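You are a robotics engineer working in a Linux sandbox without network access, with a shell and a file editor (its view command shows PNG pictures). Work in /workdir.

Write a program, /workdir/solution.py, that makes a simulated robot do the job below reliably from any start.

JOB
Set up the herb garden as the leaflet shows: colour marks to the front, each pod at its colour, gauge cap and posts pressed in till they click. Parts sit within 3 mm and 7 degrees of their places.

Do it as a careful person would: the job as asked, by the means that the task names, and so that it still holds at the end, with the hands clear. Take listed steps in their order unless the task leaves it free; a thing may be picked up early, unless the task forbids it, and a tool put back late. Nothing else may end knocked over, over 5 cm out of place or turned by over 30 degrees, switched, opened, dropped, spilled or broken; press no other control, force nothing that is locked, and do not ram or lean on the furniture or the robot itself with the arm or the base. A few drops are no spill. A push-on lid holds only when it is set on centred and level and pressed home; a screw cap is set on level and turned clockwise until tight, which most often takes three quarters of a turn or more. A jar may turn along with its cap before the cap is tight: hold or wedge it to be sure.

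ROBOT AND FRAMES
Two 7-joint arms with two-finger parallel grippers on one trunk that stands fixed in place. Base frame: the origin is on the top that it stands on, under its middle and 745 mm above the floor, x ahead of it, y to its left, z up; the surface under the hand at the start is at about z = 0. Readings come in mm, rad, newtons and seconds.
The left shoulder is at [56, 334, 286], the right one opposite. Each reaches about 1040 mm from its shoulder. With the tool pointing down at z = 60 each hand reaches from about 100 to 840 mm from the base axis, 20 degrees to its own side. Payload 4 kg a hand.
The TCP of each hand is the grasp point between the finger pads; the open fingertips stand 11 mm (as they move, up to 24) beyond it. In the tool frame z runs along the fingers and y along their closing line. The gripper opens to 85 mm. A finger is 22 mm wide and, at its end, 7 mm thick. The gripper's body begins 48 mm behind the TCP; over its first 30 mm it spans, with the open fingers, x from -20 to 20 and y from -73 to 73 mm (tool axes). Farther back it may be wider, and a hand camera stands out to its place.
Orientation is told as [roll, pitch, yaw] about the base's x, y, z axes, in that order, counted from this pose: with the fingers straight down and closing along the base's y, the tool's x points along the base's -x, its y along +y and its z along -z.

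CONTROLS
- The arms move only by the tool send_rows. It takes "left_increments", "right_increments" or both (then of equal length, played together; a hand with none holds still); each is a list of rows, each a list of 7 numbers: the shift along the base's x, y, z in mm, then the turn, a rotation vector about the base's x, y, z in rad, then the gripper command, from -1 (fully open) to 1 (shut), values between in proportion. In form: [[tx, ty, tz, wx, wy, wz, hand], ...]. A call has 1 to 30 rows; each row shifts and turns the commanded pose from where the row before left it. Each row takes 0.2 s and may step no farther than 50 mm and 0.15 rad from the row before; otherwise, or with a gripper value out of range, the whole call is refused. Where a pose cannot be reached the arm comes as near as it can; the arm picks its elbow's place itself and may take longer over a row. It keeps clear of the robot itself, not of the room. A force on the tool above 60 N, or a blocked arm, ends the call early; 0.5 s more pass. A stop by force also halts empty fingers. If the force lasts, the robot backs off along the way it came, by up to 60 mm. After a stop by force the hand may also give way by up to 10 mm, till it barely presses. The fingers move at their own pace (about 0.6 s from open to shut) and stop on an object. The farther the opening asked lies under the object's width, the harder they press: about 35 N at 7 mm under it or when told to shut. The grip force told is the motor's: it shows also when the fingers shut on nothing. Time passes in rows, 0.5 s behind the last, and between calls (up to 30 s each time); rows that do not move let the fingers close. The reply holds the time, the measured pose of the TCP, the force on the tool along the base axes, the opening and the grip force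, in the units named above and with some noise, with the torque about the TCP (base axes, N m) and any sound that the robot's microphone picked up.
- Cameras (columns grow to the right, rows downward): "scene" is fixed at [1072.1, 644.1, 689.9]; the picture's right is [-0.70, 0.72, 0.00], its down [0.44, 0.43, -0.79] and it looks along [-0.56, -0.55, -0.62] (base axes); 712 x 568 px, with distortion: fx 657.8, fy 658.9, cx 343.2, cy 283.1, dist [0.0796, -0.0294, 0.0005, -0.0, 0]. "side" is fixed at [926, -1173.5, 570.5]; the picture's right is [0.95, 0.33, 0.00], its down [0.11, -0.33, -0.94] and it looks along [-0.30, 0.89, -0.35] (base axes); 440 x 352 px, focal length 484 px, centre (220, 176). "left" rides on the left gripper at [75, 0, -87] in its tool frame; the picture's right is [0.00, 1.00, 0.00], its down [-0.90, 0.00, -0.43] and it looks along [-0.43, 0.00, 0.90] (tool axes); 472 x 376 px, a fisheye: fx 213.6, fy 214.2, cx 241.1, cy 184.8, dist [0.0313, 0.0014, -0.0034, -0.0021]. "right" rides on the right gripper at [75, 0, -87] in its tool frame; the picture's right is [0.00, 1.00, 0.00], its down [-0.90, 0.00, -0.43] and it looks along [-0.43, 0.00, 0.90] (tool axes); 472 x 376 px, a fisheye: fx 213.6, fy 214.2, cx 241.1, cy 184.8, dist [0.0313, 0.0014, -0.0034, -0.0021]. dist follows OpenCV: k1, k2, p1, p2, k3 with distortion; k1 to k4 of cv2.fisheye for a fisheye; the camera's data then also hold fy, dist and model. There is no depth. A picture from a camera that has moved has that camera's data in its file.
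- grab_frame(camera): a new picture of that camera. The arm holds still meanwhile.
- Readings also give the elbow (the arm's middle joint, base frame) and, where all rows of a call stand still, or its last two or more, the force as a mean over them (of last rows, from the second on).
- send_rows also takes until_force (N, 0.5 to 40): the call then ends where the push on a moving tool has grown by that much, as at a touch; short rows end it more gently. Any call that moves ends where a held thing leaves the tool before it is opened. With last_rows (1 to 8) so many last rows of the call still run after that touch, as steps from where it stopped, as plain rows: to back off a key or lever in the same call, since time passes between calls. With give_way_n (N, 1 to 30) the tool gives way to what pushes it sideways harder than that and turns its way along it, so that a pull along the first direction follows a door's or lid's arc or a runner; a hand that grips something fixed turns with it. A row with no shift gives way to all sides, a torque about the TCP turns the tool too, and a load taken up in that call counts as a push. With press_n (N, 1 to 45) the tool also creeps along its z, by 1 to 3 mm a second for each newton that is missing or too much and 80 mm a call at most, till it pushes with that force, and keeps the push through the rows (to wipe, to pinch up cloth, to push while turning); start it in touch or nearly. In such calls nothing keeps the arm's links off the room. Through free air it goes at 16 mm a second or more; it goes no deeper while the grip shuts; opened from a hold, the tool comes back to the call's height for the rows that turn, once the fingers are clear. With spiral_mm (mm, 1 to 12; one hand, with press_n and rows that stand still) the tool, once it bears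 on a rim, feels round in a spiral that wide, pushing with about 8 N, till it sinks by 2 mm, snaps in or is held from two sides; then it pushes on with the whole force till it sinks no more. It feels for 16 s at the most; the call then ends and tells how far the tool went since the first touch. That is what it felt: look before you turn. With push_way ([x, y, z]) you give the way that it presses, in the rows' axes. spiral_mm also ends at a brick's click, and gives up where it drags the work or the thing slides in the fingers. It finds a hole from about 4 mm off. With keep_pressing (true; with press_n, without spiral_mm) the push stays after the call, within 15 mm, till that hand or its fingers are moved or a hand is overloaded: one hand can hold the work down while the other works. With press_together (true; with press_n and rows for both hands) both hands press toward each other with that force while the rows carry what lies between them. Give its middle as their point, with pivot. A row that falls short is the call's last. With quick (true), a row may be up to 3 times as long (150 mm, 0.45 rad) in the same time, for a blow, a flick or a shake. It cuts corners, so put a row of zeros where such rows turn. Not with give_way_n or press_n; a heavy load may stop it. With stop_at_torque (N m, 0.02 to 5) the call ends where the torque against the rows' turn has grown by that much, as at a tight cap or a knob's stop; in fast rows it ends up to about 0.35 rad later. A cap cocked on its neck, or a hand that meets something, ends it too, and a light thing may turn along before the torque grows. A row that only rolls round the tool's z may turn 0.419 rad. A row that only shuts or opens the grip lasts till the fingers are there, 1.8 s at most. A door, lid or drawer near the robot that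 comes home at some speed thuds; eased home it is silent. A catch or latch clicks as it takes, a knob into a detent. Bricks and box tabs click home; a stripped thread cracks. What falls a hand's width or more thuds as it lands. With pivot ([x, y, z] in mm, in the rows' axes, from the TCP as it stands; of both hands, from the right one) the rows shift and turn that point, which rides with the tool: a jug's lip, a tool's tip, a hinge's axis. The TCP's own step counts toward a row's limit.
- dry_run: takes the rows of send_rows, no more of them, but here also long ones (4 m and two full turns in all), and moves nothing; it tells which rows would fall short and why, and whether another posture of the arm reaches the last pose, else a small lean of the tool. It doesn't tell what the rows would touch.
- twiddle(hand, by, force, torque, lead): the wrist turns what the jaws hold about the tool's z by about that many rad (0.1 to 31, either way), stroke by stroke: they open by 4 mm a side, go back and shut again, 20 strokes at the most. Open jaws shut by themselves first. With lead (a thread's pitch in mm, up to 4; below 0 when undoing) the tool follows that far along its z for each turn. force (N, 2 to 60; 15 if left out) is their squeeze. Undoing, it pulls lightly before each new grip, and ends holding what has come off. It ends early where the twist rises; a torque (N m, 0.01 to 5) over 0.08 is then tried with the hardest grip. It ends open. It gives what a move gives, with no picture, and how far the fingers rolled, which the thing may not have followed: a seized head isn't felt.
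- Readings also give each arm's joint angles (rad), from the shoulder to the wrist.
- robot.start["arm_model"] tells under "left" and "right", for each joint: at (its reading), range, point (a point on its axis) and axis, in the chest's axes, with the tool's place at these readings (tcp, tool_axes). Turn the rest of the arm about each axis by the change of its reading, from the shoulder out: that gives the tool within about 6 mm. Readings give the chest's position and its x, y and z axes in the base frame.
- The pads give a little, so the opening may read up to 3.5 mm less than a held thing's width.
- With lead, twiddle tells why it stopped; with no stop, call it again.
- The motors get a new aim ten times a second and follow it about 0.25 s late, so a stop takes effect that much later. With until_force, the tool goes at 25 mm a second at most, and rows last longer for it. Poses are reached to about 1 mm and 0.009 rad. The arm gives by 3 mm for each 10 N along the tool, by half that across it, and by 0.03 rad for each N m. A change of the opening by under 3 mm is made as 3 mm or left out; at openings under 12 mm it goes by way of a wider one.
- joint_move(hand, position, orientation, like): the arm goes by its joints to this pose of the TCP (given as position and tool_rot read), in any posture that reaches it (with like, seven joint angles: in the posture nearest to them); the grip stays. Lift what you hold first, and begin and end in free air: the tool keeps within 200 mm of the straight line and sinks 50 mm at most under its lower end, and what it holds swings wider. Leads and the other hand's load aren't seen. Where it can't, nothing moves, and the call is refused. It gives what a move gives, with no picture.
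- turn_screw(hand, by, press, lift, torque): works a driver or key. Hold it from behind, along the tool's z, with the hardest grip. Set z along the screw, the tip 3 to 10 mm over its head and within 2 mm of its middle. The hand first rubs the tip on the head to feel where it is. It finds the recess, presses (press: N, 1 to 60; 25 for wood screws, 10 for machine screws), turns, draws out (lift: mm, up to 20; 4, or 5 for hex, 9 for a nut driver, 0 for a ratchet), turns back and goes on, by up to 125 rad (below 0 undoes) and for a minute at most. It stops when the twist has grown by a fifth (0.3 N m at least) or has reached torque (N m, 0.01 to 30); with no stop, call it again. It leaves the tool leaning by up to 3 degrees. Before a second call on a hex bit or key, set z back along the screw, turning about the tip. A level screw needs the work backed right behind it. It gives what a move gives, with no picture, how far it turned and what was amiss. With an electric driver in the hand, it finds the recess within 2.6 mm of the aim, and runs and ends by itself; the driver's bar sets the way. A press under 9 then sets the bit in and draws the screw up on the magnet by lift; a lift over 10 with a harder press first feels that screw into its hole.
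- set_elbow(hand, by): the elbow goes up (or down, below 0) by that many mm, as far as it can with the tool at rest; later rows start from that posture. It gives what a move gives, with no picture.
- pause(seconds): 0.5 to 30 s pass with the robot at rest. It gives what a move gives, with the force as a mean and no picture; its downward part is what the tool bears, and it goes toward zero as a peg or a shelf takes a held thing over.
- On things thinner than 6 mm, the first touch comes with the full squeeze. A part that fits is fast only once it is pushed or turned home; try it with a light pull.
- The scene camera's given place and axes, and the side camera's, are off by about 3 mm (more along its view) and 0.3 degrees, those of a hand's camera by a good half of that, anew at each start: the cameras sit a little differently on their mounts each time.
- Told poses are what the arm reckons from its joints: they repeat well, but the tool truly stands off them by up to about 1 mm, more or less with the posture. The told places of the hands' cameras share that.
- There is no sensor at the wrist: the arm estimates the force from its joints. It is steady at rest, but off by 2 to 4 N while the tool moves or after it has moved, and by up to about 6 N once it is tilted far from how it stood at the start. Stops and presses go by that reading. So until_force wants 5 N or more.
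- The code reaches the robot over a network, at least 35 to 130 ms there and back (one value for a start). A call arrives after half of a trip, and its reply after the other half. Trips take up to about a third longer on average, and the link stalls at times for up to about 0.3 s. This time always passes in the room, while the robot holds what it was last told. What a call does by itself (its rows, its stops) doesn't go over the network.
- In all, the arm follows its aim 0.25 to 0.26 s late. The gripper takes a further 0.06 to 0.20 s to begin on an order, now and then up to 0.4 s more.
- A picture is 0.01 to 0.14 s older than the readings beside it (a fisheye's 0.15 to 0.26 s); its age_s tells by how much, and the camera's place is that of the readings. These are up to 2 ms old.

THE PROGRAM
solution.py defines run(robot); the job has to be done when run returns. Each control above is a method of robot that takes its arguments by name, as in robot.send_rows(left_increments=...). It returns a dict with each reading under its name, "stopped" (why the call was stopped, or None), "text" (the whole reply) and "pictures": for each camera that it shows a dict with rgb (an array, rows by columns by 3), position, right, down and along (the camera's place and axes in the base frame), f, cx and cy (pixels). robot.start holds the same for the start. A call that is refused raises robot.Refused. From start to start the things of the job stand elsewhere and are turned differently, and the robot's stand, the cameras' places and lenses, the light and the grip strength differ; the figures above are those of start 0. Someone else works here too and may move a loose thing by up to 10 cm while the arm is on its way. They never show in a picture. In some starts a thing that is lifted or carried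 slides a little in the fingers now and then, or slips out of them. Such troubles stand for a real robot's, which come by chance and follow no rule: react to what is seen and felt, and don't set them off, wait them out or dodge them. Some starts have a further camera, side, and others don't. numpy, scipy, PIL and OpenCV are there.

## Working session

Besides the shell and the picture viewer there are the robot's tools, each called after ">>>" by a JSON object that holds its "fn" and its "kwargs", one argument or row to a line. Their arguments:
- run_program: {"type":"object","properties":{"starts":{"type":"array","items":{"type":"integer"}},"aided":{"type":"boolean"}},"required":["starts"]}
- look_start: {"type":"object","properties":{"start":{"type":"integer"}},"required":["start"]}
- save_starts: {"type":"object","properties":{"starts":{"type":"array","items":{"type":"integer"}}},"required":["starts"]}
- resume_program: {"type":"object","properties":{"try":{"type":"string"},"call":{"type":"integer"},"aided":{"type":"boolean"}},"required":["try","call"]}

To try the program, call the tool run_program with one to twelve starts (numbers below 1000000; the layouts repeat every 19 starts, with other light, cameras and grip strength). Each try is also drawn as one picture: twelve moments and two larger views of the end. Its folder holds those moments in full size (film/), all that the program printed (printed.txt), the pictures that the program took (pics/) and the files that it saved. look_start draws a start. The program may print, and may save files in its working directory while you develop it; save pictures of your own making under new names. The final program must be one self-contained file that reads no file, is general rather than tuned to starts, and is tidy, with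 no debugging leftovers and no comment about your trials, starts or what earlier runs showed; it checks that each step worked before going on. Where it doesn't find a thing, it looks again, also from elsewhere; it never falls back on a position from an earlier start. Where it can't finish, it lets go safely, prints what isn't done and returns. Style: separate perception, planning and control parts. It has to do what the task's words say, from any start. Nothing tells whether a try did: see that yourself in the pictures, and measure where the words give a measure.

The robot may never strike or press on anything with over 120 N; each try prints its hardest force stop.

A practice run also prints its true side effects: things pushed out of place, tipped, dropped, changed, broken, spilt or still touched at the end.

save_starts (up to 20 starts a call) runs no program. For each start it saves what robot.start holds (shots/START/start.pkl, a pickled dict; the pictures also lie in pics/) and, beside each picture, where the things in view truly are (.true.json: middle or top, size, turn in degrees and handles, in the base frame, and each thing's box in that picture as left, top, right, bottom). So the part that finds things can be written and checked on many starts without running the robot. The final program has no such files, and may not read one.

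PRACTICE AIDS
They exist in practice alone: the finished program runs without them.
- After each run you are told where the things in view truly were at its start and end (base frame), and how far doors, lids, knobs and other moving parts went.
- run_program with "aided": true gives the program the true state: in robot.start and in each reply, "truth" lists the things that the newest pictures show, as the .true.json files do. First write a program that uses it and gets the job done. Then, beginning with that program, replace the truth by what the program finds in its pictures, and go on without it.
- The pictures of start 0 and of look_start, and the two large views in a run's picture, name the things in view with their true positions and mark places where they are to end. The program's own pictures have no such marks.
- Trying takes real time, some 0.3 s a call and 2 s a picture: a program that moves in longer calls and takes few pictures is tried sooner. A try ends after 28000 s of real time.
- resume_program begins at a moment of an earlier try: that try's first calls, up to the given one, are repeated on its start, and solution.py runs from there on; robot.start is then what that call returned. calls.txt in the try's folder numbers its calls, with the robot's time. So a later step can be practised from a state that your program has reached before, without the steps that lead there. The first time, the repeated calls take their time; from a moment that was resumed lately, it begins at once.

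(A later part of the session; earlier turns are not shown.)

```bash
cd /workdir && cat src/30_view.py src/40_search.py
```

```text
# ---------------------------------------------------------------------------
# Perception: pictures
# ---------------------------------------------------------------------------

def told_pose(picture):
    left, _, right = np.linalg.svd(np.array([picture["right"], picture["down"], picture["along"]], float).T)
    return make_pose(picture["position"], left @ right)


class View:
    """One picture with its camera. `mount` corrects the camera's told pose."""

    def __init__(self, picture, mount=np.eye(4)):
        self.told = told_pose(picture)
        self.pose = self.told @ mount
        self.focal = np.array([picture["f"], picture.get("fy", picture["f"])], float)
        self.centre = np.array([picture["cx"], picture["cy"]], float)
        self.dist = np.array(picture.get("dist", np.zeros(5)), float)
        self.fisheye = picture.get("model") == "fisheye"
        self.image = cv2.GaussianBlur(np.asarray(picture["rgb"], np.float32), (0, 0), 0.6)
        self.size = np.array(self.image.shape[1::-1])
        self.free = np.zeros(self.image.shape[:2], np.uint8)
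        self.free[3:-3, 3:-3] = 1
        if self.fisheye:
            rows, columns = np.indices(self.free.shape)
            self.free[np.hypot(columns - self.size[0] / 2, rows - self.size[1] / 2) > 0.53 * self.size[0]] = 0
        self.wood = np.zeros(3, np.float32)
        self._maps = {}

    @property
    def eye(self):
        return self.pose[:3, 3]

    def project(self, points):
        local = (points - self.eye) @ self.pose[:3, :3]
        flat, depth, k = local[..., :2], local[..., 2:], self.dist
        if self.fisheye:
            radius = np.linalg.norm(flat, axis=-1, keepdims=True) + 1e-9
            angle = np.minimum(np.arctan2(radius, depth), 1.5)
            square = angle * angle
            bent = angle * (1 + square * (k[0] + square * (k[1] + square * (k[2] + square * k[3]))))
            return flat / radius * bent * self.focal + self.centre
        flat = flat / np.maximum(depth, 1.0)
        square = np.minimum((flat * flat).sum(-1, keepdims=True), 1.5)
        tangential = 2 * flat * (flat @ k[[3, 2]])[..., None] + square * k[[3, 2]]
        return (flat * (1 + square * (k[0] + square * (k[1] + square * k[4]))) + tangential) * self.focal + self.centre

    def at(self, layer, pixels):
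        """The values of a picture-sized layer at the nearest pixels."""
        index = np.clip(np.rint(pixels), 0, self.size - 1).astype(np.intp)
        return layer[index[..., 1], index[..., 0]]

    def shows(self, pixels):
        return self.at(self.free, pixels) > 0

    def hide(self, corners, margin=2):
        """Takes the convex body with these corners out of the picture."""
        spans = corners[:, None, None] + (corners - corners[:, None])[:, :, None] * np.linspace(0, 0.5, 4)[:, None]
        hull = cv2.convexHull(np.rint(self.project(spans.reshape(-1, 3))).clip(-5000, 5000).astype(np.int32))
        cv2.fillConvexPoly(self.free, hull, 0)
        cv2.polylines(self.free, [hull], True, 0, 2 * margin)

    def hide_balls(self, centres, radii):
        ahead = (centres - self.eye) @ self.pose[:3, 2] > 0
        sizes = 1.2 * self.focal[0] * (radii + 4) / np.linalg.norm(centres - self.eye, axis=1)
        for pixel, size in zip(self.project(centres[ahead]), sizes[ahead]):
            cv2.circle(self.free, np.rint(pixel).astype(int).tolist(), int(size) + 1, 0, -1)

    def without(self, bodies):
        """The same picture with these bodies taken out of it."""
        view = copy.copy(self)
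        view.free = self.free.copy()
        for body in bodies:
            for solid in body.shape.solids:
                corners = transform(body.pose, solid.vertices[::max(len(solid.vertices) // 24, 1)])
                if ((corners - self.eye) @ self.pose[:3, 2] > 0).any():
                    view.hide(corners, 1)
        return view

    def cached(self, key, compute):
        if key not in self._maps:
            self._maps[key] = compute()
        return self._maps[key]

    def log_colours(self):
        """Per pixel: log brightness, log red over green, log blue over green."""
        def compute():
            log = np.log(cv2.GaussianBlur(self.image, (0, 0), 0.7) + 3)
            return np.dstack([log.mean(2), log[..., 0] - log[..., 1], log[..., 2] - log[..., 1]])
        return self.cached("log", compute)

    def edge_tensor(self, blur):
        """Per pixel: the xx, xy and yy products of the colour gradient, relative to the brightness."""
        def compute():
            smooth = cv2.GaussianBlur(self.image, (0, 0), blur)
            scale = (1 + blur) / 16 / (smooth.mean(2, keepdims=True) + DARK_LEVEL)
            gx, gy = (cv2.Sobel(smooth, cv2.CV_32F, *order) * scale for order in ((1, 0), (0, 1)))
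            return np.dstack([(gx * gx).mean(2), (gx * gy).mean(2), (gy * gy).mean(2)])
        return self.cached(("tensor", blur), compute)


# ---------------------------------------------------------------------------
# Perception: fitting a shape's edges to pictures
# ---------------------------------------------------------------------------

DARK_LEVEL = 30.0       # added to the brightness, so that grain in the dark makes no edges
CLEAR_EDGE = 0.025      # relative contrast per pixel of an edge that is plain to see
RAY_STEPS = np.geomspace(1.0, 120.0, 16)


def sample_loop(loop, eye, spacing):
    """Points and directions along a closed line, `spacing` rad apart as seen from the eye."""
    ends = np.roll(loop, -1, 0)
    pieces = np.linspace(0, 1, 9)[:-1, None] if len(loop) < 12 else np.zeros((1, 1))
    starts = (loop[:, None] + (ends - loop)[:, None] * pieces).reshape(-1, 3)
    steps = np.roll(starts, -1, 0) - starts
    sight = unit(starts - eye)
    arc = np.r_[0, np.cumsum(np.linalg.norm(np.roll(sight, -1, 0) - sight, axis=1))]
    count = max(12, int(arc[-1] / spacing))
    place = np.interp((np.arange(count) + 0.5) / count * arc[-1], arc, np.arange(len(arc)))
    index = np.minimum(place.astype(int), len(starts) - 1)
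    return starts[index] + steps[index] * (place - index)[:, None], unit(steps[index])


def silhouette(solid, eye):
    """The solid's outline from the eye, anticlockwise like the lines drawn on a top face."""
    sight = unit(solid.vertices - eye)
    ahead = unit(sight.mean(0))
    for _ in range(20):
        ahead = unit(ahead + 0.1 * sight[np.argmin(sight @ ahead)] * ((sight @ ahead).min() < 0.2))
    across = unit(np.cross(ahead, np.eye(3)[np.argmin(np.abs(ahead))]))
    flat = np.stack([sight @ across, sight @ np.cross(across, ahead)], 1) / np.maximum(sight @ ahead, 1e-3)[:, None]
    return solid.vertices[cv2.convexHull(1000 * flat.astype(np.float32), returnPoints=False)[:, 0]]


class Outline:
    """The edges of a shape at a pose that one view should show, as points in the base frame."""

    def __init__(self, shape, pose, view, others=(), spacing=3.0):
        eye = transform(inverse(pose), view.eye)
        loops = [(silhouette(solid, eye), solid.tone, None) for solid in shape.solids if solid.tone is not None]
        loops += [(loop, tone, loop[0, 2]) for loop, tone in shape.lines]
        points, tangents, tones = [], [], []
        for loop, tone, height in loops:
            along, direction = sample_loop(loop, eye, spacing / view.focal[0])
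            points.append(along)
            tangents.append(direction)
            tones.append(np.full(len(along), tone if height is None or eye[2] > height else 0))
        points, tangents, tones = np.vstack(points), np.vstack(tangents), np.concatenate(tones)
        rays = points[:, None] + unit(eye - points)[:, None] * RAY_STEPS[:, None]
        keep = shape.distance(rays).min(1) > -0.4
        points, whole = transform(pose, points), keep.sum()
        keep &= view.shows(view.project(points))
        for other in others:
            keep[keep] = ~other.hides(points[keep], view.eye)
        self.share = keep.sum() / max(whole, 1)
        self.view, self.points, self.tones = view, points[keep], tones[keep]
        self.pixels = view.project(self.points)
        direction = unit(view.project(self.points + 0.1 * tangents[keep] @ pose[:3, :3].T) - self.pixels)
        self.outward = np.stack([-direction[:, 1], direction[:, 0]], 1)

    def score(self, offsets, blur):
        """For each shift of the shape: how well the picture's edges follow the outline (about 0 to 1)."""
        pixels = self.view.project(self.points + offsets[:, None])
        xx, xy, yy = np.moveaxis(self.view.at(self.view.edge_tensor(blur), pixels), -1, 0)
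        nx, ny = self.outward.T
        across = np.sqrt(np.maximum(nx * nx * xx + 2 * nx * ny * xy + ny * ny * yy, 0))
        along = np.sqrt(np.maximum(xx + yy - across * across, 0))
        agreement = (across - along) / (across + along + CLEAR_EDGE)
        return (agreement * self.view.shows(pixels)).sum(1)

    def match(self, reach):
        """For each point: the outward offset (px) of the likeliest edge within reach, and its weight."""
        offsets = np.arange(-reach - 1.5, reach + 1.6, 0.5)
        sideways = self.outward[:, ::-1] * [1, -1]
        probes = self.pixels[:, None] + self.outward[:, None] * offsets[:, None]
        profile = 0
        for side in (-1, 0, 1):
            where = (probes + side * sideways[:, None]).astype(np.float32)
            profile = profile + cv2.remap(self.view.image, where, None, cv2.INTER_CUBIC, None, cv2.BORDER_REPLICATE) / 3
        slope = profile[:, :-2] - profile[:, 2:]
        size = np.sqrt((slope * slope).mean(2))
        contrast = size / (profile[:, 1:-1].mean(2) + DARK_LEVEL)
        contrast *= np.where(slope[..., 1:].sum(2) * self.tones[:, None] < 0, 0.25, 1.0)
        before, here, after = size[:, :-2], size[:, 1:-1], size[:, 2:]
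        merit = (contrast / (contrast + 2 * CLEAR_EDGE))[:, 1:-1]
        merit *= (here >= before) & (here > after) & self.view.shows(probes[:, 2:-2])
        places = offsets[2:-2] + 0.25 * (before - after) / np.minimum(before - 2 * here + after, -1e-6)
        best = np.argmax(merit * np.exp(-0.5 * (offsets[2:-2] / reach) ** 2), axis=1)[:, None]
        weight = np.take_along_axis(merit, best, 1)[:, 0]
        return np.where(weight > 0, np.take_along_axis(places, best, 1)[:, 0], 0), weight

    def gradient(self):
        """Outward motion in the picture (px) for each mm that a point moves along the base's axes."""
        moved = self.view.project(self.points[:, None] + 0.01 * np.eye(3)) - self.pixels[:, None]
        return (moved * self.outward[:, None]).sum(2) / 0.01


@dataclass
class Fit:
    pose: np.ndarray
    support: float      # share of the outline that lies on an edge
    count: int          # points of the outline in view


def fit_shape(shape, pose, views, freedom, others=(), frame=None, reaches=(4, 3, 2, 1.5, 1.5), mount_freedom=None):
    """Moves the shape till its outline lies on the pictures' edges.

    `freedom` is how far it is expected to shift and turn, along the axes and
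    about the origin of `frame`. With `mount_freedom` the mount of the views'
    common camera is adjusted as well, in the views themselves.
    """
    frame = make_pose(pose[:3, 3]) if frame is None else frame
    axes, pivot = frame[:3, :3], frame[:3, 3]
    spread = np.r_[freedom, 0.12, np.full(6, 1e-9) if mount_freedom is None else mount_freedom]
    total, start, told = np.zeros(13), pose, [view.pose for view in views]
    support, count = 0.0, 0
    for reach in reaches:
        rows, gaps, weights = [], [], []
        for view in views:
            outline = Outline(shape, pose, view, others)
            if len(outline.points) == 0:
                continue
            gap, weight = outline.match(reach)
            slope, camera = outline.gradient(), view.pose[:3, :3]
            rows.append(np.c_[slope @ axes, np.cross(outline.points - pivot - axes @ total[:3], slope) @ axes,
                              np.where(outline.tones == 0, 1, outline.tones),
                              -slope @ camera, -np.cross(outline.points - view.eye, slope) @ camera] * spread)
            gaps.append(gap)
            weights.append(weight)
        if not rows:
            return Fit(pose, 0.0, 0)
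        rows, gaps, weights = np.vstack(rows), np.concatenate(gaps), np.concatenate(weights)
        gaps, count = gaps - rows[:, 6] * total[6] / spread[6], len(gaps)
        step = np.zeros(13)
        for tolerance in np.geomspace(reach / 1.5, reach / 4, 6):
            trust = weights ** 2 / (1 + ((gaps - rows @ step) / tolerance) ** 2) ** 2 * 10 / np.sqrt(count)
            step = np.linalg.solve(rows.T @ (rows * trust[:, None]) + np.eye(13), rows.T @ (trust * gaps) - total / spread)
        support = float(np.mean((np.abs(gaps - rows @ step) < 0.7) & (weights > 0.15)))
        total += step * spread
        pose = frame @ make_pose(total[:3], turn(total[3:6])) @ inverse(frame) @ start
        if mount_freedom is not None:
            for view, before in zip(views, told):
                view.pose = before @ make_pose(total[7:10], turn(total[10:]))
    return Fit(pose, support, count)


# ---------------------------------------------------------------------------
# Perception: colours, and the search for things
# ---------------------------------------------------------------------------

# log(red / green) and log(blue / green), counted from those of the wooden top
HUES = {"green": (-0.75, -0.35), "red": (0.70, 0.19), "purple": (0.18, 0.80), "yellow": (-0.06, -0.69),
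        "orange": (0.40, -0.58), "blue": (-0.35, 0.50), "pale": (-0.23, 0.29), "grey": (-0.23, 0.29)}
POD_COLOURS = ("green", "purple", "yellow", "red")
WORK_AREA = ((-100.0, 900.0), (-860.0, 860.0))


def ramp(value, low, high):
    return np.clip((value - low) / (high - low), 0, 1)


def wood_colour(view, middle):
    """The colour of the wooden top in this camera, taken round a point on it."""
    spots = lattice(np.arange(-300, 300, 10), np.arange(-300, 300, 10), (0,)) + [*middle[:2], 0]
    pixels = view.project(spots)
    colours = view.at(view.log_colours(), pixels[view.shows(pixels)])
    colours = colours[(colours[:, 1] - colours[:, 2] > 0.45) & (colours[:, 0] > 3.5)]
    return np.median(colours, axis=0) if len(colours) > 20 else np.float32([4.7, 0.29, -0.4])


def likeness(view, colour):
    """Per pixel, from 0 to 1: how much it looks like the named colour."""
    def compute():
        relative = view.log_colours() - view.wood
        light, hue = relative[..., 0], relative[..., 1:]
        if colour == "dark":
            return ramp(light, -0.7, -1.2) * ramp(hue[..., 1], 0.55, 0.4)
        aim = np.array(HUES[colour])
        share = hue @ aim / (aim @ aim)
        aside = np.linalg.norm(hue - share[..., None] * aim, axis=2)
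        if colour == "pale":
            return ramp(share, 0.35, 0.65) * ramp(share, 1.55, 1.3) * ramp(aside, 0.2, 0.1) * ramp(light, -0.6, -0.2)
        if colour == "blue":
            return ramp(share, 0.7, 0.85) * ramp(aside, 0.2, 0.1) * ramp(light, -1.6, -1.1)
        if colour == "grey":
            return ramp(share, 0.15, 0.4) * ramp(share, 1.6, 1.3) * ramp(aside, 0.2, 0.1) * ramp(light, -1.4, -1.0)
        return ramp(share, 0.3, 0.65) * ramp(aside, 0.3, 0.15) * ramp(light, -1.5, -1.0)
    return view.cached(colour, lambda: compute().astype(np.float32))


def seen_colour(views, colour, points):
    """How far the views that show the points agree that they have the colour; NaN if none shows them."""
    total, seen = np.zeros(points.shape[:-1]), np.zeros(points.shape[:-1])
    least = np.ones(points.shape[:-1])
    for view in views:
        pixels = view.project(points)
        shown, value = view.shows(pixels), view.at(likeness(view, colour), pixels)
        total += value * shown
        seen += shown
        least = np.where(shown, np.minimum(least, value), least)
    return np.where(seen > 0, (total / np.maximum(seen, 1) + least) / 2, np.nan)


def slab(length, width, z, x=0.0, y=0.0):
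    return lattice(np.linspace(-length, length, int(length / 8) + 2) / 2 + x,
                   np.linspace(-width, width, int(width / 8) + 2) / 2 + y, (z,))


def rim(length, width, z):
    points = slab(length, width, z)
    return points[(np.abs(points[:, 0]) > length / 2 - 1) | (np.abs(points[:, 1]) > width / 2 - 1)]


def disc(radius, z):
    return np.vstack([circle(radius, z, count=10), circle(radius / 2, z, count=5)])


def leaflet_pattern():
    rows = [(z, z * np.tan(LEAFLET_LEAN)) for z in (15, 90, 165, 240)]
    pattern = [("pale", 0.25, slab(410, 0, z, 0, y)) for z, y in rows]
    pattern += [("pale", -0.15, lattice((-245, -230, 230, 245), (y,), (z,))) for z, y in rows]
    return pattern + [("pale", -0.4, slab(410, 0, 0, 0, -16)), ("pale", -0.3, slab(410, 0, 290, 0, 151))]


def pod_pattern(colour):
    return [(colour, 1, disc(10, 54)), (colour, -1, circle(24, 54, count=12))]


# A pattern lists level sets of points of a standing thing that should (weight
# above 0) or should not (below 0) have a colour.
TANK_PATTERN = [("pale", 0.6, rim(316, 100, 70)), ("pale", 0.4, slab(316, 100, 30)), ("pale", -0.8, rim(354, 136, 70))]
DECK_PATTERN = ([("pale", 0.6, slab(250, 16, 8, 0, 34)), ("pale", -0.3, rim(285, 121, 8)),
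                 ("pale", -0.4, np.vstack([disc(10, 8) + [x, 0, 0] for x in HOLE_XS]))]
                + [(colour, 0.6, np.vstack([slab(24, 6, 8, x, MARK_Y) for x in HOLE_XS])) for colour in POD_COLOURS])
LAMP_PATTERN = [("pale", 1, slab(310, 32, 20)), ("pale", -0.9, rim(350, 76, 20))]
FLOAT_PATTERN = [("orange", 0.5, disc(5, 90)), ("orange", 0.5, disc(5, 77)), ("orange", -1, circle(17, 90, count=12))]
CAP_PATTERN = [("orange", 1, disc(11, 45)), ("orange", -1, circle(26, 45, count=12))]
BASKET_PATTERN = [("dark", 0.6, disc(16, 43)), ("dark", 0.4, disc(10, 12)), ("dark", -0.7, circle(30, 43, count=12))]
DOME_PATTERN = [("pale", 0.6, disc(16, 32)), ("pale", 0.4, disc(16, 12)), ("pale", -0.7, circle(33, 28, count=12))]
POST_PATTERN = [("grey", 0.14, disc(4, z)) for z in (70, 100, 130, 160)] + [("blue", 0.44, circle(16, 0, count=12))]


def pattern_score(views, pattern, pose):
    scores = [seen_colour(views, colour, transform(pose, points)) for colour, _, points in pattern]
    return sum(weight * np.nansum(score) / max(np.isfinite(score).sum(), 1)
               for (_, weight, _), score in zip(pattern, scores))


def scan(views, pattern, floor, area=WORK_AREA, turning=False, count=6, cell=4.0):
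    """The poses, standing at the height `floor`, where the pattern suits the pictures best."""
    xs, ys = np.arange(*area[0], cell), np.arange(*area[1], cell)
    layers = []
    for colour, _, points in pattern:
        spots = lattice(xs, ys, (floor + points[0, 2],)).reshape(len(xs), len(ys), 3)
        layers.append(np.nan_to_num(seen_colour(views, colour, spots)).astype(np.float32))
    half = int(max(np.hypot(*points[:, :2].T).max() for _, _, points in pattern) / cell) + 1
    best, best_yaw = np.full(layers[0].shape, -np.inf), np.zeros(layers[0].shape)
    for yaw in np.radians(np.arange(0, 360, 4)) if turning else [0.0]:
        score = 0
        for layer, (_, weight, points) in zip(layers, pattern):
            kernel = np.zeros((2 * half + 1,) * 2, np.float32)
            index = np.rint(points @ turn(UP * yaw).T / cell).astype(int) + half
            np.add.at(kernel, (index[:, 0], index[:, 1]), weight / len(points))
            score = score + cv2.filter2D(layer, -1, kernel, borderType=cv2.BORDER_CONSTANT)
        best_yaw[score > best] = yaw
        best = np.maximum(best, score)
    best = best + 1e-3 * ndimage.gaussian_filter(best, 2)
    peaks = np.argwhere((best == ndimage.maximum_filter(best, int(36 / cell) | 1)) & (best > 0.1))
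    peaks = peaks[np.argsort(-best[tuple(peaks.T)])[:count]]
    return [(best[i, j], level_pose(xs[i], ys[j], floor, best_yaw[i, j])) for i, j in peaks]


def slide_to_edges(shape, pose, views, span, step, others=()):
    """Tries level shifts within `span`; gives the edge score on which the views agree best, and its pose."""
    steps = np.arange(-span, span + step / 2, step)
    offsets, scores = lattice(steps, steps, (0,)), []
    for view in views:
        per_mm = view.focal[0] / np.linalg.norm(view.eye - pose[:3, 3])
        outline = Outline(shape, pose, view, others, spacing=max(2.0, shape.radius * per_mm / 14))
        if outline.share > 0.3:
            scores.append(outline.score(offsets, 0.6 if step * per_mm < 2 else 1.3) / len(outline.points))
    if not scores:
        return np.nan, pose
    score = (2 * np.mean(scores, 0) + np.min(scores, 0)) / 3
    best = np.argmax(score - 1e-5 * np.linalg.norm(offsets, axis=1))
    return score[best], shifted(pose, offsets[best])


def edge_scan(shape, pose, views, area, others, count, tile=40.0):
    """Like `scan`, for a thing that shows by its outline more than by its colour."""
    results = [slide_to_edges(shape, shifted(pose, [x, y, 0]), views, tile / 2 + 1, 3, others)
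               for x, y in lattice(*(np.arange(low + tile / 2, high, tile) for low, high in area))]
    return sorted((result for result in results if result[0] > 0.1), key=lambda result: -result[0])[:count]
```

```bash
cd /workdir && cat src/50_scene.py
```

```text
# ---------------------------------------------------------------------------
# Perception: what is where
# ---------------------------------------------------------------------------

@dataclass
class Kind:
    """A sort of part: how it looks, at what heights it may rest, and how many the kit has."""
    shape: Shape
    pattern: list
    floors: tuple = (TRAY_FLOOR,)
    count: int = 1


KINDS = {"deck": Kind(DECK, DECK_PATTERN, (12.0, 2.0)), "lamp": Kind(LAMP, LAMP_PATTERN, (18.0, 4.0)),
         **{colour + " pod": Kind(POD, pod_pattern(colour)) for colour in POD_COLOURS},
         "basket": Kind(BASKET, BASKET_PATTERN, count=4), "dome": Kind(DOME, DOME_PATTERN, count=4),
         "cap": Kind(CAP, CAP_PATTERN), "float": Kind(FLOAT, FLOAT_PATTERN), "post": Kind(POST, POST_PATTERN, count=2)}
MIN_COLOUR, MIN_EDGES, MIN_BELIEF = 0.4, 0.2, 0.14
MOUNT_FREEDOM = (2.0, 2.0, 2.0, 0.004, 0.004, 0.004)
FIXED_MOUNT_FREEDOM = (3.0, 3.0, 5.0, 0.005, 0.005, 0.005)


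def around(point, span):
    return tuple((centre - span, centre + span) for centre in point[:2])


def resting_freedom(shape):
    return (3, 3, 2, 0.01, 0.01, 1e-6) if shape.round else (5, 5, 6, 0.05, 0.05, 0.04)


class Scene:
    """The tank, the leaflet, the parts that are installed, and the loose parts as far as they are found."""

    def __init__(self):
        self.tank = self.leaflet = None
        self.loose, self.installed = [], []

    def bodies(self, *but):
        return [body for body in [self.tank, self.leaflet, *self.installed, *self.loose] if body and body not in but]

    def missing(self):
        names = [body.name for body in self.loose + self.installed]
        return [name for name, kind in KINDS.items() if names.count(name) < kind.count]

    def find_leaflet(self, views):
        for score, foot in scan(views, leaflet_pattern(), 0, turning=True, count=1, cell=6.0):
            if score > MIN_COLOUR:
                board = foot @ make_pose([0, 0, 0], turn([np.pi / 2 - LEAFLET_LEAN, 0, 0])) @ level_pose(0, 152, 0)
                self.leaflet = Body("leaflet", LEAFLET, board)
        return self.leaflet is not None

    def find_tank(self, views, area=WORK_AREA):
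        """Finds the tank; of its two ways round it keeps the one nearer to that known so far."""
        shape, results = self.tank.shape if self.tank else TANK, []
        for colour, pose in scan(views, TANK_PATTERN, 0, area, turning=True, count=3):
            if self.tank and pose[:3, 0] @ self.tank.pose[:3, 0] < 0:
                pose = pose @ level_pose(0, 0, 0, np.pi)
            pose = slide_to_edges(TANK, pose, views, 12, 3)[1]
            fit = fit_shape(TANK, pose, views, (6, 6, 0.5, 0.002, 0.002, 0.04), reaches=(8, 5, 3, 2, 1.5))
            results.append((colour * fit.support, fit.pose))
        score, pose = max(results, key=lambda result: result[0], default=(0, None))
        if score > 0.1:
            self.tank = self.tank or Body("tank", shape, pose)
            self.tank.pose = pose
        return score > 0.1

    def calibrate(self, views):
        """Fits the tank and the mount of one hand's camera to pictures taken with the hand turned several ways."""
        fit = fit_shape(self.tank.shape, self.tank.pose, views, (6, 6, 0.3, 0.002, 0.002, 0.02), self.installed,
                        reaches=(6, 4, 3, 2, 1.5, 1.5), mount_freedom=MOUNT_FREEDOM)
        if fit.support < 0.5:
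            return None
        self.tank.pose = fit.pose
        return inverse(views[0].told) @ views[0].pose

    def calibrate_fixed(self, view):
        """The mount of a fixed camera that makes it see the tank where the hands see it."""
        before = view.pose
        fit = fit_shape(self.tank.shape, self.tank.pose, [view], np.full(6, 1e-6), self.installed,
                        reaches=(6, 4, 3, 2, 1.5), mount_freedom=FIXED_MOUNT_FREEDOM)
        if fit.support < 0.4 or fit.count < 60:
            view.pose = before
        return inverse(view.told) @ view.pose

    def find_front(self, views):
        """Turns the tank's frame so that the wall with the green stripe is its front; tells whether that is plain."""
        stripes = []
        for side in (-1, 1):
            wall = transform(self.tank.pose, lattice(np.arange(-80, 81, 4), (56 * side,), np.arange(20, 51, 1.5)))
            normal, seen = self.tank.pose[:3, 1] * side, []
            for view in views:
                sight, pixels = view.eye - wall.mean(0), view.project(wall)
                shown = view.shows(pixels)
                for body in self.bodies(self.tank):
                    shown[shown] = ~body.hides(wall[shown], view.eye)
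                if unit(sight) @ normal > 0.2 and shown.mean() > 0.5 and view.focal[0] * (sight @ normal) / (sight @ sight) > 0.2:
                    red = view.at(view.log_colours(), pixels[shown])[:, 1]
                    seen.append(np.median(red) - np.percentile(red, 6))
            stripes.append(max(seen, default=np.nan))
        evidence = np.nan_to_num(np.array(stripes) - 0.06)
        self.stripes = stripes
        if evidence[1] > evidence[0]:
            self.tank.pose = self.tank.pose @ level_pose(0, 0, 0, np.pi)
        return evidence.max() > 0.02

    def search(self, views, area, names=None):
        """Adds the missing parts that the views show within the area."""
        for name in [name for name in self.missing() if names is None or name in names]:
            kind, others = KINDS[name], self.bodies()
            masked = [view.without([body for body in others if not body.shape.round]) for view in views]
            found = []
            for floor in kind.floors:
                if kind.shape is POST:
                    poses = [pose for _, pose in edge_scan(POST, level_pose(0, 0, floor), views, area, others, 12)]
                else:
                    poses = [pose for colour, pose in scan(masked, kind.pattern, floor, area, not kind.shape.round,
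                                                           2 * kind.count + 2) if colour > MIN_COLOUR]
                found += [self.examine(kind, pose, views, masked, others) for pose in poses]
            self.debug = getattr(self, "debug", {}); self.debug[name] = [(round(float(s), 2), p[:3, 3].round(1).tolist()) for s, p in found]
            for score, pose in sorted(found, key=lambda result: -result[0]):
                body = Body(name, kind.shape, pose)
                if score > 0 and name in self.missing() and not self.collides(body):
                    self.loose.append(body)

    @staticmethod
    def examine(kind, pose, views, masked, others):
        """Fits a kind of part near a pose; gives how far the views bear it out (0 if not) and the pose."""
        pose = slide_to_edges(kind.shape, pose, views, 12, 2, others)[1]
        pose = fit_shape(kind.shape, pose, views, resting_freedom(kind.shape), others,
                         reaches=(3, 2, 1.5) if kind.shape.round else (6, 4, 3, 2, 1.5)).pose
        edges = slide_to_edges(kind.shape, pose, views, 1, 1, others)[0]
        colour = pattern_score(masked, kind.pattern, pose)
        return (colour * edges if colour > MIN_COLOUR and edges > MIN_EDGES and colour * edges > MIN_BELIEF else 0.0), pose

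    def collides(self, body):
        core = transform(body.pose, (body.shape.vertices[::6] + body.shape.middle) / 2)
        return any(min(other.distance(core).min(), other.distance(body.middle)) < 0 for other in self.bodies(body))

    def mark_colours(self, deck, views):
        """The colours of the deck's marks, in the order of its holes."""
        seen = np.array([[np.nanmean(seen_colour(views, colour, transform(deck.pose, slab(24, 6, 8, x, MARK_Y))))
                          for colour in POD_COLOURS] for x in HOLE_XS])
        order = max(permutations(range(4)), key=lambda order: np.nan_to_num(seen[range(4), order]).sum())
        return [POD_COLOURS[index] for index in order]

    def refine(self, part, views):
        """Fits a loose part to close views; tells whether it is still about where it was."""
        kind, others = KINDS[part.name], self.bodies(part)
        score, pose = self.examine(kind, part.pose, views, views, others)
        if score > 0:
            part.pose = pose
        return score > 0

    def track_garden(self, view, x=0.0):
        """Fits the tank, with the deck if that is in, to a view of the place `x` along it."""
        frame = self.tank.pose @ level_pose(x, 0, TANK_HEIGHT)
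        others = [body for body in self.bodies(self.tank) if body not in self.installed or body.shape is not DECK]
        fit = fit_shape(self.tank.shape, self.tank.pose, [view], (2, 2, 0.5, 0.002, 0.002, 0.01), others, frame,
                        reaches=(5, 3, 2, 1.5, 1.5))
        if fit.support > 0.45:
            self.tank.pose = fit.pose
        return fit

    def track_held(self, part, view, tool):
        """Fits a part in the jaws, where it can only have slid along the pads or turned between them."""
        spin = 1e-6 if part.shape.round else 0.02
        fit = fit_shape(part.shape, part.pose, [view], (0.3, 0.3, 0.4, 0.003, 0.006, spin), (), tool)
        if fit.support > 0.4:
            part.pose = fit.pose
        return fit
```

```bash
cd /workdir && cat src/60_plan.py
```

```text
# ---------------------------------------------------------------------------
# Planning: reach, clearance and routes
# ---------------------------------------------------------------------------

MAX_STRETCH = 718.0     # from the shoulder to the wrist
MIN_STRETCH = 290.0
MAX_TWIST = 2.5         # of the hand, counted from where its camera is on the side away from the shoulder
FAR = 40.0              # gaps wider than this are all alike
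ROUTE_GAP = 20.0


def tool_rotation(heading, pitch=0.0):
    """Fingers down, turned about the vertical; a pitch above 0 points them toward the camera's side."""
    return turn(UP * heading) @ turn([0, pitch, 0]) @ FINGERS_DOWN


class Linkage:
    """The build of one arm, as far as planning needs it. Its methods take one pose or a stack of them."""

    def __init__(self, start, name):
        model = start["arm_model"][name]
        chest = make_pose(start["chest position"], np.array(start["chest axes"], float).T)
        self.shoulder = transform(chest, model["point"][1])
        self.twist_sign = -np.sign(np.dot(model["axis"][6], model["tool_axes"][2]))

    def span(self, poses):
        return poses[..., :3, 3] - WRIST_LENGTH * poses[..., :3, 2] - self.shoulder

    def stretch(self, poses):
        return np.linalg.norm(self.span(poses), axis=-1)

    def reaches(self, poses):
        return (self.stretch(poses) < MAX_STRETCH) & (self.stretch(poses) > MIN_STRETCH)

    def bearing(self, poses):
        span = self.span(poses)
        return np.arctan2(span[..., 1], span[..., 0])

    def twist(self, poses, near=0.0):
        heading = np.arctan2(-poses[..., 0, 1], poses[..., 1, 1])
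        return near + wrap(heading - self.bearing(poses) - np.pi - near)

    def heading(self, poses, near=0.0):
        """The tool's turn about the vertical, on the branch that the last joint can follow."""
        return self.bearing(poses) + np.pi + self.twist(poses, near)

    def links(self, poses):
        """Points along the upper arm and the forearm, with the elbow raised."""
        span, stretch = self.span(poses), np.minimum(self.stretch(poses), MAX_STRETCH)[..., None]
        ahead = unit(span)
        along = (UPPER_ARM ** 2 - FOREARM ** 2 + stretch ** 2) / (2 * stretch)
        rise = 0.85 * np.sqrt(np.maximum(UPPER_ARM ** 2 - along ** 2, 0))
        elbow = along * ahead + rise * unit(UP - ahead * ahead[..., 2:])
        points = [elbow * share for share in np.linspace(0.2, 1, 9)]
        points += [elbow + (span - elbow) * share for share in np.linspace(0.2, 1, 5)]
        return self.shoulder + np.stack(points, -2)

    def line(self, first, last, shares, near=0.0):
        """Poses on the straight way between two poses; `near` is about the twist at the first."""
        headings = self.heading(first, near), self.heading(last)
        leans = [turn(-UP * heading) @ pose[:3, :3] for heading, pose in zip(headings, (first, last))]
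        shares = np.asarray(shares, float)[:, None]
        poses = np.tile(np.eye(4), (len(shares), 1, 1))
        poses[:, :3, :3] = (turn(UP * (headings[0] + (headings[1] - headings[0]) * shares))
                            @ turn(turn_between(*leans) * shares) @ leans[0])
        poses[:, :3, 3] = first[:3, 3] + (last - first)[:3, 3] * shares
        return poses

    def steps(self, first, last, shift, angle, near=0.0):
        """How many steps of the given size the way takes."""
        poses = self.line(first, last, (0, 0.1), near)
        return 10 * max(np.linalg.norm((poses[1] - poses[0])[:3, 3]) / shift, np.linalg.norm(turn_between(*poses)) / angle)


def ball_centres(poses, balls):
    return balls[:, :3] @ np.swapaxes(poses[..., :3, :3], -1, -2) + poses[..., None, :3, 3]


def gaps_to(centres, radii, bodies):
    """For each set of balls, the narrowest gap to the table and to each of the bodies (last axis)."""
    radii = np.broadcast_to(radii, centres.shape[:-1])
    gaps = [(centres[..., 2] - radii - TRAY_FLOOR).min(-1)]
    for body in bodies:
        near = np.linalg.norm(centres - body.middle, axis=-1) < body.shape.radius + radii + FAR
        gap = np.full(near.shape, FAR)
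        gap[near] = body.distance(centres[near]) - radii[near]
        gaps.append(gap.min(-1))
    return np.minimum(np.stack(gaps, -1), FAR)


def hand_gaps(poses, balls, bodies):
    return gaps_to(ball_centres(poses, balls), balls[:, 3], bodies)


def link_gap(linkage, poses, bodies):
    tall = [body for body in bodies if body.middle[2] > 80]
    return gaps_to(linkage.links(poses), LINK_RADIUS, tall).min(-1)


def with_load(balls, shape, local):
    """The hand's balls together with points all over the box round a held shape."""
    extents = zip(shape.vertices.min(0), shape.vertices.max(0))
    points = lattice(*(np.linspace(low, high, int((high - low) / 26) + 2) for low, high in extents))
    return np.vstack([balls, np.c_[transform(local, points), np.zeros(len(points))]])


def plan_route(linkage, start, goal, balls, bodies, near=0.0):
    """The shortest clear way: straight, or up, across (if need be, round) and down. None if there is none."""
    def clear(first, last, margin):
        count = int(linkage.steps(first, last, 18, 0.15, near if first is not bend else 0.0)) + 2
        poses = linkage.line(first, last, np.linspace(0, 1, count), near if first is not bend else 0.0)
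        return (linkage.reaches(poses[1:]).all() and hand_gaps(poses, balls, bodies).min() >= margin
                and link_gap(linkage, poses[1:], bodies).min() > 0)

    def raised(pose):
        poses = np.array([shifted(pose, UP * rise) for rise in np.arange(0, 330, 22)])
        return poses[(hand_gaps(poses, balls, bodies).min(-1) >= ROUTE_GAP) & (linkage.stretch(poses) < MAX_STRETCH + 8)]

    bend = None
    if clear(start, goal, max(min(ROUTE_GAP, hand_gaps(np.array([start, goal]), balls, bodies).min() - 1), 8)):
        return [goal]
    sideways = unit(np.cross(UP, (goal - start)[:3, 3]))
    options = [(first, last, aside) for first in raised(start) for last in raised(goal)
               for aside in (0, -90, 90, -180, 180)]
    options.sort(key=lambda o: o[0][2, 3] + o[1][2, 3] + 0.5 * abs(o[0][2, 3] - o[1][2, 3]) + 2 * abs(o[2]))
    for first, last, aside in options[:400]:
        bend = shifted(linkage.line(first, last, [0.5], near)[0], sideways * aside) if aside else None
        corners = [first, last] if bend is None else [first, bend, last]
        if all(clear(a, b, ROUTE_GAP - 2) for a, b in zip(corners, corners[1:])):
            return corners + [goal]
    return None


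def plan_vantages(linkage, current, eye_in_tool, target, height, bodies, twist=None):
    """Clear poses of an open hand whose camera has the target well in view from `height`, the best first."""
    bearing = np.arctan2(*(target - linkage.shoulder)[1::-1])
    inward = -np.array([np.cos(bearing), np.sin(bearing), 0])
    wanted = np.clip(linkage.twist(current), -1.0, 1.0) if twist is None else twist
    poses, costs = [], []
    for change, back, rise, pitch in lattice((0, -0.4, 0.4, -0.9, 0.9), np.arange(0, 200, 30), (0, 40, 90), (0, 0.3)):
        rotation = tool_rotation(bearing + np.pi + wanted + change, pitch)
        sight = rotation @ [-0.17, 0, 1]
        poses.append(make_pose(target + sight * (height + rise) / sight[2] + inward * back - rotation @ eye_in_tool, rotation))
        costs.append(back + rise + 80 * abs(change) + 150 * pitch)
    poses = np.array(poses)
    usable = (linkage.stretch(poses) < MAX_STRETCH - 10) & linkage.reaches(poses)
    usable &= np.abs(linkage.twist(poses)) < MAX_TWIST
    usable[usable] = hand_gaps(poses[usable], hand_balls(FULL_OPENING), bodies).min(-1) > ROUTE_GAP + 5
    usable[usable] = link_gap(linkage, poses[usable], bodies) > 5
    return list(poses[usable][np.argsort(np.array(costs)[usable])])


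def plan_overlooks(linkage, grasp, eye_in_tool, part, bodies):
    """Poses, turned like the grasp, from which the camera looks down on the part from close by."""
    aside = (transform(grasp, eye_in_tool) - part.middle) * [1, 1, 0]
    poses = np.array([shifted(grasp, UP * rise - aside * share) for rise in (70, 100, 130, 170, 210, 250)
                      for share in (0.9, 0.5, 0.0)])
    usable = linkage.reaches(poses) & (hand_gaps(poses, hand_balls(FULL_OPENING), bodies).min(-1) > ROUTE_GAP)
    return list(poses[usable])


def plan_parking(linkage, current, busy, bodies):
    """A pose for an idle hand that keeps well away from the points `busy`; None if it is so already."""
    def distance(pose):
        own = np.vstack([ball_centres(pose, hand_balls(FULL_OPENING))[::3], linkage.links(pose)[6:]])
        return np.linalg.norm(own[:, None] - busy, axis=2).min()

    if distance(current) > 170:
        return None
    outward = np.sign(linkage.shoulder[1])
    poses = [make_pose(linkage.shoulder + [380 * np.cos(bearing), 380 * np.sin(bearing), 80], tool_rotation(bearing + np.pi))
             for bearing in outward * np.arange(0.2, 1.5, 0.2)]
    poses = [pose for pose in poses if hand_gaps(pose, hand_balls(FULL_OPENING), bodies).min() > ROUTE_GAP]
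    return max(poses, key=lambda pose: min(distance(pose), 260))


# ---------------------------------------------------------------------------
# Planning: grasps
# ---------------------------------------------------------------------------

SPINS = np.arange(24) * np.pi / 12
PITCHES = (0.0, 0.2, -0.2, 0.4, -0.4, 0.6, -0.6)
APPROACH_ROOM = 14.0    # the jaws come to a part this much wider than it is
RELEASE_ROOM = 9.0


def grip_frame(shape, spin, pitch):
    """The tool's pose in the frame of the part that it holds."""
    rotation = tool_rotation(spin, pitch)
    bite = min((shape.height - shape.grip_height) / 2, 16.0)
    height = shape.grip_height + bite * np.cos(pitch) + PAD_HALF_WIDTH * abs(np.sin(pitch))
    return make_pose(UP * height - rotation[:, 2] * (tip_depth(shape.width) - bite), rotation)


def work_costs(linkage, poses, lift, opening, bodies):
    """How awkward it is to work at each pose and to rise from it by `lift`; infinite where it cannot be done."""
    lifted = poses.copy()
    lifted[:, 2, 3] += lift
    stretch, twist = np.maximum(linkage.stretch(poses), linkage.stretch(lifted)), np.abs(linkage.twist(poses))
    usable = linkage.reaches(poses) & linkage.reaches(lifted) & (twist < MAX_TWIST) & (poses[:, 2, 2] < -0.45)
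    gaps = hand_gaps(poses[usable], hand_balls(opening), bodies)
    arm_gap = link_gap(linkage, poses[usable], bodies)
    costs = np.full(len(poses), np.inf)
    costs[usable] = np.where((gaps.min(1) > 0.5) & (arm_gap > 0),
                             4 * np.exp(-gaps / 5).sum(1) + 2 * np.exp(-arm_gap / 10), np.inf)
    return costs + 1.5 * ramp(stretch, 670, MAX_STRETCH) + ramp(twist, 1.6, MAX_TWIST)


@dataclass
class Transfer:
    """One way to bring a part to its goal: the tool's pose in the part's frame and the part's pose at the goal."""
    hand: str
    grip: np.ndarray
    goal: np.ndarray
    cost: float


def plan_transfers(linkages, part, goal, entry, bodies):
    """Ways to take the part and to set it down at the goal, the best first."""
    shape, transfers = part.shape, []
    spins = SPINS[::12] if shape is LAMP else SPINS
    turns = SPINS if shape.round else SPINS[::12] if shape is LAMP else SPINS[:1]
    goals = np.array([goal @ level_pose(0, 0, 0, angle) for angle in turns])
    for (hand, linkage), pitch in product(linkages.items(), PITCHES):
        grips = np.array([grip_frame(shape, spin, pitch) for spin in spins])
        picks, places = part.pose @ grips, goals[None] @ grips[:, None]
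        pick_costs = work_costs(linkage, picks, 75, min(shape.width + APPROACH_ROOM, FULL_OPENING), bodies)
        if shape.round:
            costs = work_costs(linkage, places[0], entry + 40, shape.width + RELEASE_ROOM, bodies)
            place_costs = np.array([np.roll(costs, -index) for index in range(len(spins))])
        else:
            place_costs = work_costs(linkage, places.reshape(-1, 4, 4), entry + 40, shape.width + RELEASE_ROOM,
                                     bodies).reshape(len(spins), -1)
        costs = pick_costs[:, None] + place_costs + 4 * abs(pitch)
        costs += 0.15 * np.abs(linkage.twist(places) - linkage.twist(picks)[:, None])
        if shape is DECK:
            costs += np.cos(spins)[:, None] ** 2
        for i, j in np.argwhere(np.isfinite(costs)):
            transfers.append(Transfer(hand, grips[i], goals[j], costs[i, j]))
    return sorted(transfers, key=lambda transfer: transfer.cost)
```

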